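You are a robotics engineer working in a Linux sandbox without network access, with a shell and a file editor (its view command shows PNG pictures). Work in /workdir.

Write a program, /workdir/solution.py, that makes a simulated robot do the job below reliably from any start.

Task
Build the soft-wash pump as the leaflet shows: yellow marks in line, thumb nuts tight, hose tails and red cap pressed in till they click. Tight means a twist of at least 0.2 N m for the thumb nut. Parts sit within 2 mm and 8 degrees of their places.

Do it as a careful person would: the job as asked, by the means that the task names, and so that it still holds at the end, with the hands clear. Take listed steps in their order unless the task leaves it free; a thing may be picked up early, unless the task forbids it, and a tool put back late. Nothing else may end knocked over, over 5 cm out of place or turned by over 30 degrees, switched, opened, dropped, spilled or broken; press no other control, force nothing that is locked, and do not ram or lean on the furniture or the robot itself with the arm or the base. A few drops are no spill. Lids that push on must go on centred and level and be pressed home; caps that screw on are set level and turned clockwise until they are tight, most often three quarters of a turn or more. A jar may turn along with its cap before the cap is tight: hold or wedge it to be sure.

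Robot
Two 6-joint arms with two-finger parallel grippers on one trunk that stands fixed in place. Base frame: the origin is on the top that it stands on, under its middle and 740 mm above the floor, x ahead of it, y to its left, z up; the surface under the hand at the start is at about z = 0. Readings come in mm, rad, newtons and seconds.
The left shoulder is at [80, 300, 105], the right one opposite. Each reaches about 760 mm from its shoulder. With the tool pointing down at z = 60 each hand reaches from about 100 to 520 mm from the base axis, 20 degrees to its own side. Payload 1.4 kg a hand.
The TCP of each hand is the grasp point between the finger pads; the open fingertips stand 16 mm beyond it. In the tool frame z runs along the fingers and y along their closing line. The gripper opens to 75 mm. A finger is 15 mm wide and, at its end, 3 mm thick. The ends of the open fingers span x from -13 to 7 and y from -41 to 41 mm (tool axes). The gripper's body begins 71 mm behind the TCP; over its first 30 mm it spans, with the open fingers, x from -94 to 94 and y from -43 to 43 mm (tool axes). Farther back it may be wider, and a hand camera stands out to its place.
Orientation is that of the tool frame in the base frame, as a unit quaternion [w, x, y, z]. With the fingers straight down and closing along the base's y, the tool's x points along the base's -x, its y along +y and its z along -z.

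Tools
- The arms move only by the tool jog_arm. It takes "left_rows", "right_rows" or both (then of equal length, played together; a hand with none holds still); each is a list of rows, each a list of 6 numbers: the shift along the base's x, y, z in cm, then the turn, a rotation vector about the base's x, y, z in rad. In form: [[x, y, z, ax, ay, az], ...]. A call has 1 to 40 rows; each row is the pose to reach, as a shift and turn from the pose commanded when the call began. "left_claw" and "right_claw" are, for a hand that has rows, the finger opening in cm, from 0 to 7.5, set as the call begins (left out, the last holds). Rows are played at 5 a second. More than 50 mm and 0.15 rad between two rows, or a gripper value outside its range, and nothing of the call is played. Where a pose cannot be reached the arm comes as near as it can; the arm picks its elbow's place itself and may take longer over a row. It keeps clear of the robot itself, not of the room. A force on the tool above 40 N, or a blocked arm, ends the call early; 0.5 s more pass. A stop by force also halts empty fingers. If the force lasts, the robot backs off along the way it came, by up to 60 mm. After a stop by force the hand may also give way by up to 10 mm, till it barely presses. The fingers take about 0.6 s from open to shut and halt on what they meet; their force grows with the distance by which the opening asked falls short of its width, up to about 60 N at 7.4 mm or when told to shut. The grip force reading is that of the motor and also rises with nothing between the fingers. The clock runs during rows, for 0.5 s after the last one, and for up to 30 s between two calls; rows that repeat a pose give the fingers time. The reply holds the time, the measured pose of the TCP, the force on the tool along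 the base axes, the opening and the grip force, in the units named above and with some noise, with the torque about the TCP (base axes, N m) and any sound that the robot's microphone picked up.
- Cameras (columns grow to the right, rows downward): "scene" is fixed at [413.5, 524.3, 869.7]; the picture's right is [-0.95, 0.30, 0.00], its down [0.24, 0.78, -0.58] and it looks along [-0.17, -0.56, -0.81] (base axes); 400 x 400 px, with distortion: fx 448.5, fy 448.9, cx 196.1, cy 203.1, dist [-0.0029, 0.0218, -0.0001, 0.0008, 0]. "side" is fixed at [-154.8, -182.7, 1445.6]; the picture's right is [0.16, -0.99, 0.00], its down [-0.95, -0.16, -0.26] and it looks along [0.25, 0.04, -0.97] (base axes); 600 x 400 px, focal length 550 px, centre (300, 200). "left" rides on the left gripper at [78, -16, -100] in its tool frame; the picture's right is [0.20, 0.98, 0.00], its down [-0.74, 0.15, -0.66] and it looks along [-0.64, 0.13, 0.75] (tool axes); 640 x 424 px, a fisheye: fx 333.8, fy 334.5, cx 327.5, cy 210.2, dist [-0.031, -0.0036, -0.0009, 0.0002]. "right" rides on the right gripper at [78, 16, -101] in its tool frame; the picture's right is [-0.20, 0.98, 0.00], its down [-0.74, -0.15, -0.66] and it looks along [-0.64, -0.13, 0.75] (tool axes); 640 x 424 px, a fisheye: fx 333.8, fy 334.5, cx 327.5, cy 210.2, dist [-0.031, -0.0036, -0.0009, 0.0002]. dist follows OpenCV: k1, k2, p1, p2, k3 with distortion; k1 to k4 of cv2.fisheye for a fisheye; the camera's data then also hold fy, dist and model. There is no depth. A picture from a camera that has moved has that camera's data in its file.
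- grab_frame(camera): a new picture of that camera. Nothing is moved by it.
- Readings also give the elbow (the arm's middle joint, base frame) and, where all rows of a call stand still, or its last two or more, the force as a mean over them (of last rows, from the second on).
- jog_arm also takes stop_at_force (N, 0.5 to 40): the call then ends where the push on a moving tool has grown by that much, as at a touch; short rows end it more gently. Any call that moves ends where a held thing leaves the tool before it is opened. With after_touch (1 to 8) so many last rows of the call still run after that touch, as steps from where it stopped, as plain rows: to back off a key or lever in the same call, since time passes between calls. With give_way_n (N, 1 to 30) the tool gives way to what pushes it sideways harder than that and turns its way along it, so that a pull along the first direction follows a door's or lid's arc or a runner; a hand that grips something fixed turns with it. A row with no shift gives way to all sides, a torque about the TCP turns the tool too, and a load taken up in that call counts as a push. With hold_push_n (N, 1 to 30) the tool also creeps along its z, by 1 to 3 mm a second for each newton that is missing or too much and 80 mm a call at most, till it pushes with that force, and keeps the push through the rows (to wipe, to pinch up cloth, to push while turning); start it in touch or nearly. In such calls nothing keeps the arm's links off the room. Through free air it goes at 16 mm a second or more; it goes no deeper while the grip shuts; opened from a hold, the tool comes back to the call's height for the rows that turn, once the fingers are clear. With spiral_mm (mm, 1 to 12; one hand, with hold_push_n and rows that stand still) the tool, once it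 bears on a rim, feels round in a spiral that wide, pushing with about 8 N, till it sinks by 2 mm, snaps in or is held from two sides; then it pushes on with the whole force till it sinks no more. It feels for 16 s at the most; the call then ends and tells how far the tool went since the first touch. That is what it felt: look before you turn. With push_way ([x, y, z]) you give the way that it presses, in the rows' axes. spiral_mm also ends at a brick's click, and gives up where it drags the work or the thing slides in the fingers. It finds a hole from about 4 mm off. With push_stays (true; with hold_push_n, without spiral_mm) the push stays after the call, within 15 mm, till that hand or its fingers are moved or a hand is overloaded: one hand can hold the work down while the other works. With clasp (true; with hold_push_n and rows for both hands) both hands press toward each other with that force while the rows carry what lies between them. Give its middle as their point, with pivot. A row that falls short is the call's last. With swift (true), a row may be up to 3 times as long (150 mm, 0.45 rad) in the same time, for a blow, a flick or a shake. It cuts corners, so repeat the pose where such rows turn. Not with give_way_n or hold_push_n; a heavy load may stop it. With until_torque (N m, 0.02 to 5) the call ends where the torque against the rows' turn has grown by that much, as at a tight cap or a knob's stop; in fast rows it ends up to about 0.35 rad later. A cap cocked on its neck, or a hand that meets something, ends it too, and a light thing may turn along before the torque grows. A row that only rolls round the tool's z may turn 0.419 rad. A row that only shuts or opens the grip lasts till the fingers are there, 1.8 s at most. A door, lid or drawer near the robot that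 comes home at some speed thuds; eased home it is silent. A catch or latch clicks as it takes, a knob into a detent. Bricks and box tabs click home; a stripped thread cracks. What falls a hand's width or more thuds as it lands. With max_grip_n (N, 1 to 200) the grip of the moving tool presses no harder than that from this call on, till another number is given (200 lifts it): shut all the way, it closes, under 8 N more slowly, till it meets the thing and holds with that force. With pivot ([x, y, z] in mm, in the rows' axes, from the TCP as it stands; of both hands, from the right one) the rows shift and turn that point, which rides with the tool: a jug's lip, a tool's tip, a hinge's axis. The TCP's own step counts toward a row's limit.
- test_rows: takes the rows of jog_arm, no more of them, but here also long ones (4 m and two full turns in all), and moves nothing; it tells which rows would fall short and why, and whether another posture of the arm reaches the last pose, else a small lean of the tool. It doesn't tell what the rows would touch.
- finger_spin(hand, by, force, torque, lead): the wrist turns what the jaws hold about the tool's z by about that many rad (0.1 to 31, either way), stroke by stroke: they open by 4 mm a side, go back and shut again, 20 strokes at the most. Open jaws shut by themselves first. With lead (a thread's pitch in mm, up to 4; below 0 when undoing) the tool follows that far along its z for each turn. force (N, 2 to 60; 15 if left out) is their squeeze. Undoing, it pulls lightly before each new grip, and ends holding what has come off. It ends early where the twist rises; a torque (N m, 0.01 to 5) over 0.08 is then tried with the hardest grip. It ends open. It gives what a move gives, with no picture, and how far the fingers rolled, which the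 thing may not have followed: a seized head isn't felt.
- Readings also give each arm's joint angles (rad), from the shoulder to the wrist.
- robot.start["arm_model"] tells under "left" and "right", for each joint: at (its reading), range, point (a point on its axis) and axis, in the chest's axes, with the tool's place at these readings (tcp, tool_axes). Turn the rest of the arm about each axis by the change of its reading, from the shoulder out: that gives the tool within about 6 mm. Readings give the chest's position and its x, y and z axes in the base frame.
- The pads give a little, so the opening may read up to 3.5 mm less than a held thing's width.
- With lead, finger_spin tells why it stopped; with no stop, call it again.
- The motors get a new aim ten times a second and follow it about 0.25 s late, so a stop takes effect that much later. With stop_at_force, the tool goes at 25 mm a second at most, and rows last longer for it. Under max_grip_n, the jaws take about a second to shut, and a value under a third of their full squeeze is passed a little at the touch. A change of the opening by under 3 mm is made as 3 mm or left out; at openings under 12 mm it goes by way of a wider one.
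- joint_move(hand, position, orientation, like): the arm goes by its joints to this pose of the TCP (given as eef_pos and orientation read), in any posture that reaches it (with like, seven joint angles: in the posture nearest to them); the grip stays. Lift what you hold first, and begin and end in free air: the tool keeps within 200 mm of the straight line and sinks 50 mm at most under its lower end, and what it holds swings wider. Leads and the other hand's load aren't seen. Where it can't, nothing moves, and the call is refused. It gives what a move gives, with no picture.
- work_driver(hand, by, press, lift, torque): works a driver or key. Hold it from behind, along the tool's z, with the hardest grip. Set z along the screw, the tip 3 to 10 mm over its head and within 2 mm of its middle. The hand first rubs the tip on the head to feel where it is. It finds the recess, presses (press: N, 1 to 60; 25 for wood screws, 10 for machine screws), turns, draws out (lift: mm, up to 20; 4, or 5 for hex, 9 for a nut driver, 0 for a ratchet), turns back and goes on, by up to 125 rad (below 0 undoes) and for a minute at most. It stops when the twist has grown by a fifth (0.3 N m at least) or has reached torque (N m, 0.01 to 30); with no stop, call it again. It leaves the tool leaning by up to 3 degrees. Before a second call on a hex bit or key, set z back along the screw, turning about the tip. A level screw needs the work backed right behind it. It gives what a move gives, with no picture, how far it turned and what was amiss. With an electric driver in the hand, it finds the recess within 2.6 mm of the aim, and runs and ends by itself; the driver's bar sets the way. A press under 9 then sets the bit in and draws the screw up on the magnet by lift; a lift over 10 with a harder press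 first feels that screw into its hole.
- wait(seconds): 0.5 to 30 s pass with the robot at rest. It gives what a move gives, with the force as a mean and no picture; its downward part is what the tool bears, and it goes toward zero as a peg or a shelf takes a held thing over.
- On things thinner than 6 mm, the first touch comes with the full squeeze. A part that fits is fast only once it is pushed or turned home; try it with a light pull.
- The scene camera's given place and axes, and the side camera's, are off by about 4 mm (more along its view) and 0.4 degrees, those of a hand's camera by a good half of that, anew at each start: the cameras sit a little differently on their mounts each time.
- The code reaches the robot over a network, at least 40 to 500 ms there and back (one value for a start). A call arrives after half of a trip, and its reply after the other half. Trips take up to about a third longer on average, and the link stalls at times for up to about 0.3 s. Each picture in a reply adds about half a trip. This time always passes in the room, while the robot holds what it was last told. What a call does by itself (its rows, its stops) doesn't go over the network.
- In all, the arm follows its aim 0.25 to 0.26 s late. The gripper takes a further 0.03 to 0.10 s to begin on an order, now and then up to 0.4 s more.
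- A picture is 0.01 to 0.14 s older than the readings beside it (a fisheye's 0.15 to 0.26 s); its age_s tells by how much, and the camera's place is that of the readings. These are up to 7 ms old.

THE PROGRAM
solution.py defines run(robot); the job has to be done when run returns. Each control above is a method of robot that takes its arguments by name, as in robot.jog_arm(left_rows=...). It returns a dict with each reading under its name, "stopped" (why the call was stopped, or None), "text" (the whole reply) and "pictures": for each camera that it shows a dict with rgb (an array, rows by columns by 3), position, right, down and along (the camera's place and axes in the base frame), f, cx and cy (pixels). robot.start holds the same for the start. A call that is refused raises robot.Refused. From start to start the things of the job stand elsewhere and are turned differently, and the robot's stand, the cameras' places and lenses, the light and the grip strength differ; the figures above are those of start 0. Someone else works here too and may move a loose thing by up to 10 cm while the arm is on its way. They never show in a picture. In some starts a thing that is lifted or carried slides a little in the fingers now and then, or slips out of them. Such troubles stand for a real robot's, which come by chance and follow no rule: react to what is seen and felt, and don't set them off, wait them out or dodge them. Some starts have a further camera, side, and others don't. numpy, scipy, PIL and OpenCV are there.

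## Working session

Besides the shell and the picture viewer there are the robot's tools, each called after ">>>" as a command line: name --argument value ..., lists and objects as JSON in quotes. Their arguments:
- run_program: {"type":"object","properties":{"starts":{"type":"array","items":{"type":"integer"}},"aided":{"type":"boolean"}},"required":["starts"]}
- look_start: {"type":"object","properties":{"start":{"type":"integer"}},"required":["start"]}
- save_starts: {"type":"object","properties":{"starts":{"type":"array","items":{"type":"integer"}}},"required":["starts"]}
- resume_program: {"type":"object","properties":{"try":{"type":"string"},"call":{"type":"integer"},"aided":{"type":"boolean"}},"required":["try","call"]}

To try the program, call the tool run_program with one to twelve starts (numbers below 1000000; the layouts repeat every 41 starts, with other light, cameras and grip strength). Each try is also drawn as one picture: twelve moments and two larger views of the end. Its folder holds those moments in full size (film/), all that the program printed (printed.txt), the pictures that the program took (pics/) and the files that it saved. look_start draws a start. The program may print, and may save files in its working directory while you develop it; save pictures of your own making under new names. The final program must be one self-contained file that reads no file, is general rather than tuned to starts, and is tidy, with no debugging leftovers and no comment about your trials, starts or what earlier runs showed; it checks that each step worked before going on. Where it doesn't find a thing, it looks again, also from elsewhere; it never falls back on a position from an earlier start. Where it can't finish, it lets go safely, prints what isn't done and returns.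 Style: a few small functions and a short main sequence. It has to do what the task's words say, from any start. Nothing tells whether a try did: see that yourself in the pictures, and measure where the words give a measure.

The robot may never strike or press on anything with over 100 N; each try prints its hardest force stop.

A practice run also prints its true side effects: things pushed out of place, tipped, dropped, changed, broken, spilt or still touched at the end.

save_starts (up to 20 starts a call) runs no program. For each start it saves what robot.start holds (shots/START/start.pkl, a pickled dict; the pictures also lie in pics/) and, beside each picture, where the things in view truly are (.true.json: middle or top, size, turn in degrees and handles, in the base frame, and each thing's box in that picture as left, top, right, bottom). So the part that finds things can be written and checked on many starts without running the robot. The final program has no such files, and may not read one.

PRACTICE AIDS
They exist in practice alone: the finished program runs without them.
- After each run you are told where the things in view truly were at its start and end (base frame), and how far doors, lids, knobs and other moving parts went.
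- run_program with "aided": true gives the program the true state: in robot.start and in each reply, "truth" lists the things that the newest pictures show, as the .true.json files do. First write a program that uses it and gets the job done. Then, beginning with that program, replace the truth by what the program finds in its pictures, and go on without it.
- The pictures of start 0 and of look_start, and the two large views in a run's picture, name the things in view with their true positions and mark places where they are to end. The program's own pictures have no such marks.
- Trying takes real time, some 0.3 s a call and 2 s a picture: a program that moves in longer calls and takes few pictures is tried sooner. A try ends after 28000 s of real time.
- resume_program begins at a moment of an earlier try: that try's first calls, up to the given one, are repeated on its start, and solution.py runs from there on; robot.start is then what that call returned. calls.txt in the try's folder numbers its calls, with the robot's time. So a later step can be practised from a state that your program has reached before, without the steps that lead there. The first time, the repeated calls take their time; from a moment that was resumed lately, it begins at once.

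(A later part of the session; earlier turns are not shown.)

View /workdir/v/a.png

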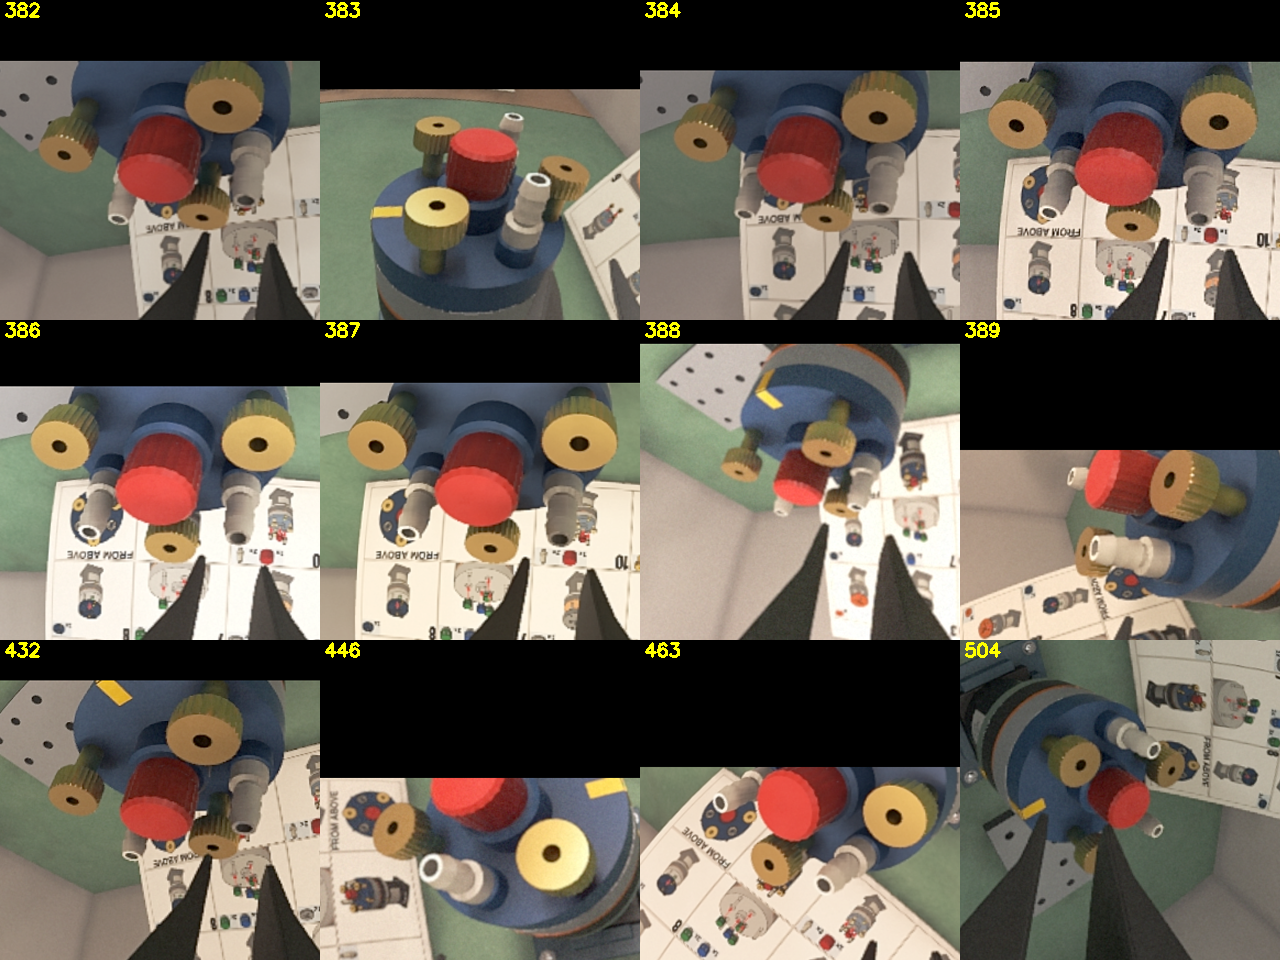

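View /workdir/runs/060_start388/film.png

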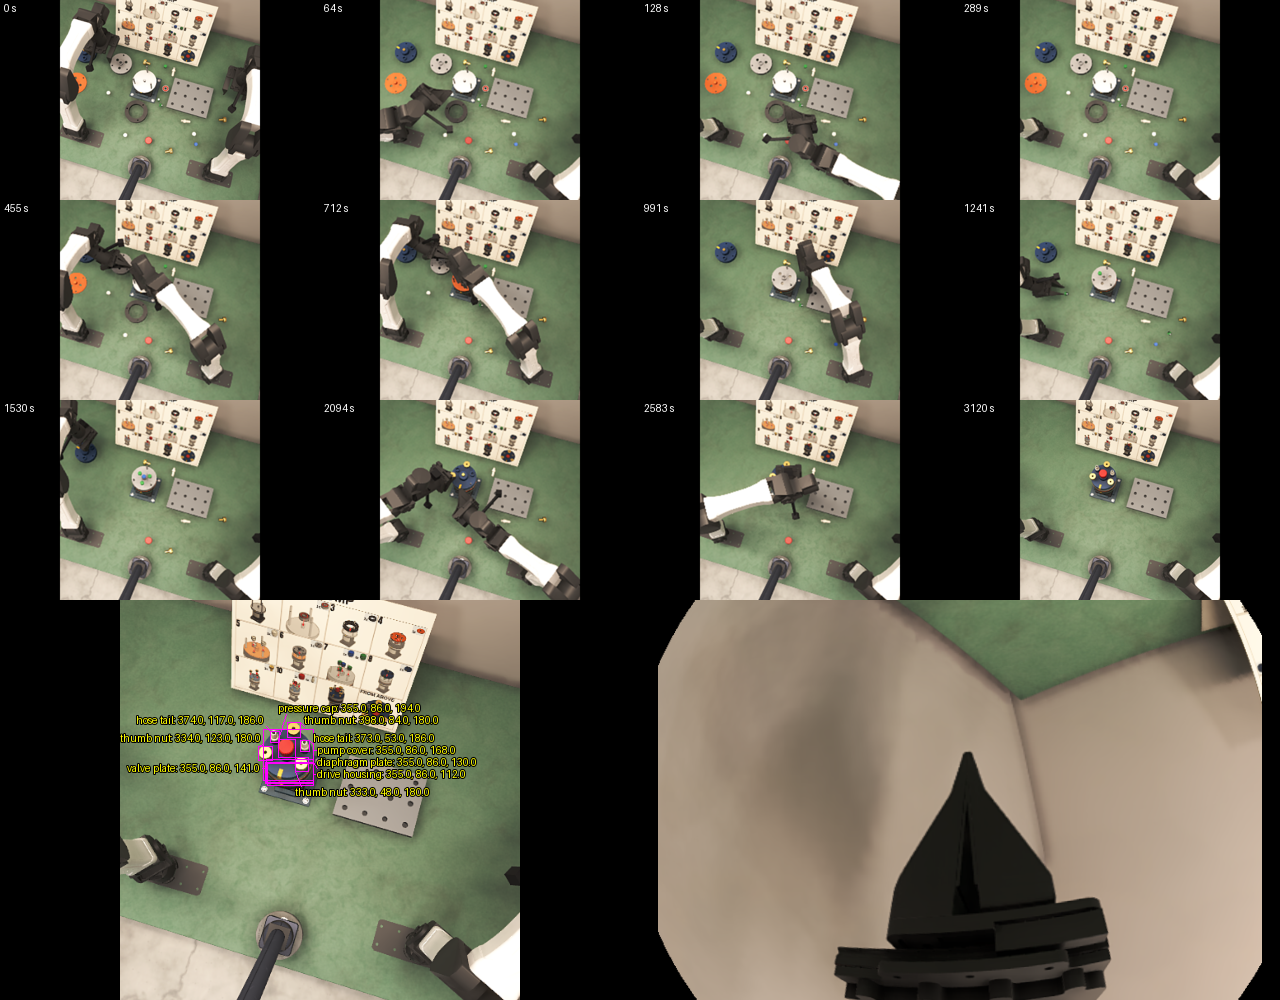

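```bash
cd /workdir; python3 - <<'E'
import cv2,numpy as np
ims=[]
for s in (463,385,387,446):
    im=cv2.imread(f'runs/060_start{s}/film.png')[600:1000,0:640]; im=cv2.resize(im[40:280,60:580],None,fx=1.5,fy=1.5,interpolation=cv2.INTER_CUBIC); cv2.putText(im,str(s),(4,20),0,0.7,(0,255,255),2); ims.append(im)
cv2.imwrite('v/b.png',np.vstack([np.hstack(ims[:2]),np.hstack(ims[2:])]))
E
head -5 runs/060_start463/calls.txt | cut -c1-200; grep -c . runs/060_start463/calls.txt; sed -n 100,126p src/e_arm.py; sed -n 159,242p src/e_arm.py
```

```text
1 1.2 s jog_arm
2 3.4 s jog_arm
3 4.6 s jog_arm
4 6.8 s jog_arm
5 11.2 s jog_arm
1504
        return np.clip(angles, *(self.chain.limits + (0.05, -0.05)).T)

    def bend(self, angles, point, force):
        """How far the joints' aim has to lie beyond the angles for a point of the tool to push with the force."""
        places = self.tool(angles + 1e-3 * np.eye(7, 6))[:, :3] @ np.r_[point, 1]
        return (places[:6] - places[6]) @ force / 1e-3 / self.STIFFNESS

    def rows(self, path):
        start = self.chain.forward(self.aim)
        rows = [between(start, frame) * (0.1, 0.1, 0.1, 1, 1, 1) for frame in self.chain.forward(np.array(path))]
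        return {self.name + "_rows": np.array(rows).tolist()}

    def may_reach(self, frame, spare):
        """Whether the robot lets the tool come to this pose with so much to spare, which it does not near its own body."""
        goal = self.solve(shifted(frame, spare * unit(self.chain.base - frame[:3, 3])))
        over = np.r_[goal[0], TUCKED[1:5], goal[5]]
        path = np.r_[np.linspace(self.aim, over, 21)[1:], np.linspace(over, goal, 21)[1:]]
        short_rows = self.robot.test_rows(**self.rows(path))["text"].partition("(")[0].split()
        return str(len(path)) not in short_rows

    def may_pass(self, stops):
        """Whether the robot lets the arm go by these postures."""
        stops = np.array([self.aim, *stops])
        run = np.r_[0, np.cumsum(np.linalg.norm(np.diff(stops, axis=0), axis=1) + 1e-6)]
        path = np.transpose([np.interp(np.linspace(0, run[-1], 41)[1:], run, angles) for angles in stops.T])
        return "body" not in self.robot.test_rows(**self.rows(path))["text"]

    def settle(self, size=0.02, count=10):
        """Shakes the joints free of their friction, less and less, and takes where they come to rest for their aim.

        Tells whether that could be done, which it can't while the hand bears on something.
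        """
        self.play(self.aim + self.tremor(np.r_[np.linspace(size, 0, count + 1), 0]))
        miss, free = self.angles - self.aim, self.force[2] < 3.5
        self.aim = self.aim + free * miss * np.interp(np.abs(miss), (0.002, 0.008), (0.5, 1))
        return free

    def glide(self, frame, step=8.0, shake=0.008, **options):
        """Moves the tool straight to the pose, with a tremor that keeps the joints from sticking."""
        start = self.tool(self.aim)
        twist = between(start, frame)
        count = int(max(np.linalg.norm(twist[:3]) / step, np.linalg.norm(twist[3:]) / 0.08)) + 2
        path = self.solve(np.array([twisted(start, twist * share) for share in np.linspace(0, 1, count + 1)[1:]]))
        return self.play([*(path + self.tremor([shake] * count)), path[-1]], **options)

    def away_from(self, frame):
        return np.linalg.norm(self.tool()[:3, 3] - frame[:3, 3])

    def reach(self, frame):
        """Brings the tool to the pose as exactly as the joints' friction allows; tells whether nothing was in its way."""
        for attempt in range(5):
            if (attempt and not self.settle(0.014, 6)) or not self.glide(frame, 4):
                return False
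            note(None, 'miss', between(self.tool(), frame) * DEG, self.force)
            if self.away_from(frame) < 1.5 + 0.2 * attempt:
                break
        return True

    def grip(self, gap, rows=4, **options):
        self.play([self.aim] * rows, **{self.name + "_claw": float(np.clip(gap, 0, 75)) / 10}, **options)

    def shot(self):
        shot = Shot(self.robot.grab_frame(camera=self.name)["pictures"][self.name])
        shot.arm, shot.angles, shot.gap = self, self.angles, self.gap
        shot.frame = self.lens()
        shot.masked = self.own_outline(shot)
        return shot.placed()

    def own_outline(self, shot):
        """The pixels that the hand covers, in a shot whose frame is given in the tool's axes."""
        blocks = [[(x, y, z) for x in (9, -100) for y in (-46, 0, 46) for z in (-65, -110)]]
        for side, sections in itertools.product((-1, 1), zip(FINGER, FINGER[1:])):
            blocks.append([(x, side * (self.gap / 2 + y), z) for z, least, thick in sections
                           for x in (least, FINGER_EDGE) for y in (0, thick)])
        mask = np.zeros(shot.masked.shape, np.uint8)
        for block in blocks:
            cv2.fillConvexPoly(mask, cv2.convexHull(shot.project(block).round().astype(np.int32)), 1)
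        return cv2.dilate(mask, np.ones((7, 7))) > 0

    def fingers(self, gap):
        """The fingers as bodies in the tool's axes."""
        return [(block, pose(np.diag([1, side, 1]), (0, side * gap / 2, 0))) for side in (-1, 1) for block in FINGER_BLOCKS]

    def body(self):
        """The fingers, the hand and the arm as bodies in the room."""
        centres, radii = self.balls(self.angles, self.gap)
        fingers = [(block, self.tool() @ at) for block, at in self.fingers(self.gap + 1)]
        return fingers + [(Balls(centres[radii > 9], radii[radii > 9]), np.eye(4))]

    def load(self):
        return None if self.held is None else self.held.shape.balls(self.held.frame)

    def balls(self, angles, gap, load=None):
        """The middles of balls that fill the hand and the arm at these readings, and their radii."""
        fingers = FINGER_BALLS + (0, gap / 2, 0, 0)
        hand = np.vstack([fingers, fingers * (1, -1, 1, 1), BODY_BALLS, (88, -18 * self.side, -108, 21)])
        hand = hand if load is None else np.vstack([load, hand])
        turn, places = self.chain.joints(angles + self.slack(angles, self.errors))
        middles = places[..., 6:, :] + hand[:, :3] @ np.swapaxes(turn, -1, -2)
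        links = np.r_[np.eye(7)[3:5], np.linspace(np.eye(7)[2], np.eye(7)[3], 5)[:-1]] @ places
        motor = places[..., 4, :] + 64 * unit(np.cross(places[..., 4, :] - places[..., 3, :], spins(2, angles[..., 0])[..., 1]))
        middles = np.concatenate([middles, motor[..., None, :], links], -2)
        return apply(self.foot(self.errors), middles), np.r_[hand[:, 3], 44, 50, 46, [44] * 4]

    def keep_out(self, angles=None):
        """Balls that the other arm has to keep out of."""
        angles = self.aim if angles is None else angles
        centres, radii = self.balls(angles, self.gap, self.load())
        few = (radii > 13) | (np.arange(len(radii)) % 5 == 0)
        upper = np.linspace(*self.chain.joints(angles)[1][1:3], 4)
        return np.r_[centres[few], upper], np.r_[radii[few] + np.where(radii[few] > 40, 40, 25), [95] * 4]
```

View /workdir/v/b.png

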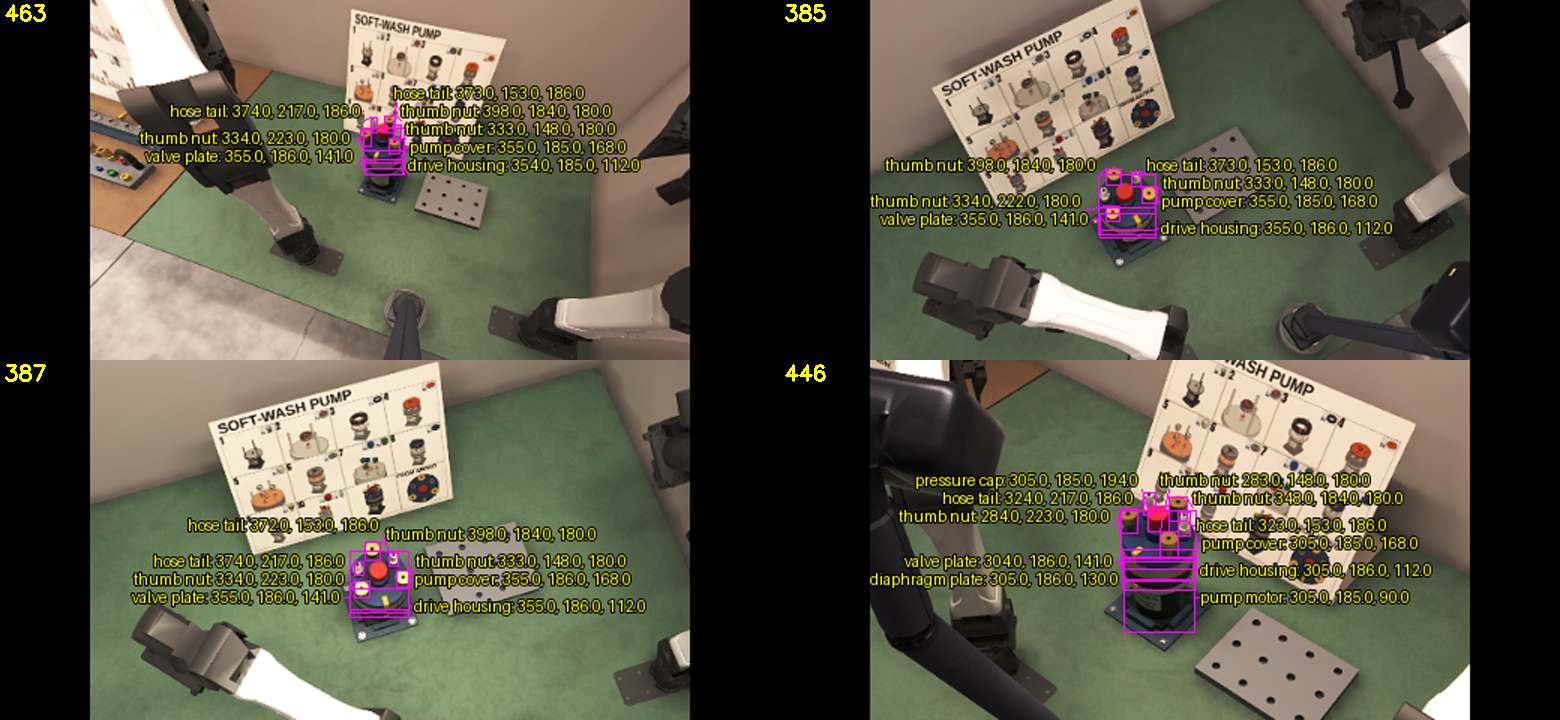

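```bash
cd /workdir; cmp solution.py runs/060_start504/solution.py && echo same; grep -n "open(\|pickle\|truth\|imwrite\|note(\|checkpoint\|TODO" solution.py; grep -n "print(" solution.py; grep -n "^import\|^from" solution.py; cat runs/060_*/printed.txt | sort | uniq -c | sort -rn; grep -l "Trying again" runs/060_*/printed.txt | wc -l; grep -n "def press_home" -A22 solution.py; grep -n "def tighten" -A22 solution.py
```

```text
same
2284:            print(f"Trying again: {trouble}")
2299:        print("The pump is built.")
2301:        print(f"Stopped, as {trouble}. Not done:", ", ".join(seat.kind for seat in STEPS[scene.done:]))
6:import contextlib
7:import copy
8:import functools
9:import itertools
10:from collections import namedtuple
12:import cv2
13:import numpy as np
14:from scipy.optimize import differential_evolution, least_squares
15:from scipy.spatial.transform import Rotation
     12 The pump is built.
      4 Trying again: the inlet was missed
      2 Trying again: the plate is not where it was
      2 Trying again: the piston lies otherwise than was thought
      2 Trying again: the inlet lies otherwise than was thought
      2 Trying again: the inlet is not where it was
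      1 Trying again: the tail is not where it was
      1 Trying again: the piston was missed
      1 Trying again: the piston is not where it was
      1 Trying again: the nut is not where it was
      1 Trying again: the inlet did not go in
      1 Trying again: the housing is not where it was
      1 Trying again: the diaphragm is not where it was
      1 Trying again: the bearing is not where it was
      1 Trying again: row 6 steps farther than a row can; nothing moved
      1 Trying again: row 4 steps farther than a row can; nothing moved
9
2220:def press_home(scene, seat):
2221-    """Presses the part that stands in its seat till it clicks."""
2222-    if any(arm.clicks for arm in scene.arms):
2223-        return
2224-    ledge, start = LEDGES[seat.kind], shifted(seat.frame, UP * seat.slide)
2225-    arm, at = plan_press(scene, seat.kind, scene.motor.frame @ start)
2226-    take_turn(scene, arm, ledge.width + 10)
2227-    shot = look_from(scene, arm, arm.solve(shifted(scene.motor.frame @ start @ at, UP * 25)))
2228-    tool = sight_pump(scene, shot).frame @ start @ at
2229-    arm.glide(shifted(tool, 4 * UP), 4)
2230-    arm.settle(0.012, 8)
2231-    tool = sight_pump(scene, look(scene, arm)).frame @ start @ at
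2232-    arm.reach(tool)
2233-    arm.grip(0)
2234-    bear_down(arm, tool, apply(inv(at), UP * ledge.height))
2235-    arm.grip(ledge.width + 10)
2236-    arm.glide(shifted(tool, UP * 25))
2237-    if height_over_seat(scene, [arm], seat, 1.5) > 1.5 or not arm.clicks:
2238-        raise Trouble(f"the {seat.kind} did not click")
2239-
2240-
2241-# ---------------------------------------------------------------- the job
2242-
2155:def tighten(scene, seat):
2156-    """Screws down the nut that stands on its stud, till it resists in three strokes running."""
2157-    home = seat._replace(frame=shifted(seat.frame, -UP * NUT_TRAVEL))
2158-    arm, grasps = plan_strokes(scene, scene.motor.frame @ home.frame)
2159-    grasps = grasps[:(len(grasps) - 1) // 2 * 2 + 1]
2160-    height, lead = scene.built[-1][1][2, 3] - home.frame[2, 3], NUT_PITCH * (len(grasps) - 1) / SIDES
2161-    take_turn(scene, arm, HOLDS["nut"].width + PICK_SLACK)
2162-    shot = look_from(scene, arm, arm.solve(shifted(scene.motor.frame @ seat.frame @ grasps[0], UP * 25)))
2163-    nut = sight_pump(scene, shot).frame @ home.frame
2164-    arm.glide(shifted(nut, UP * height) @ grasps[0])
2165-    arm.settle()
2166-    twists, tight = [], False
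2167-    while not tight and len(twists) < 1.5 * NUT_TRAVEL / lead:
2168-        twist, share = stroke(arm, shifted(nut, UP * height), grasps)
2169-        if twist is None:
2170-            break
2171-        twists.append(twist)
2172-        height = max(0.0, height - share * lead)
2173-        tight = len(twists) > 2 and min(twists[-3:]) > min(np.median(twists), FREE_TWIST) + 0.1
2174-    arm.glide(shifted(arm.tool(arm.aim), UP * 30))
2175-    scene.built[-1] = (SHAPES["nut"], home.frame)
2176-    height = height_over_seat(scene, [arm], home, 1.5)
2177-    if height > 1.5 or not tight:
```

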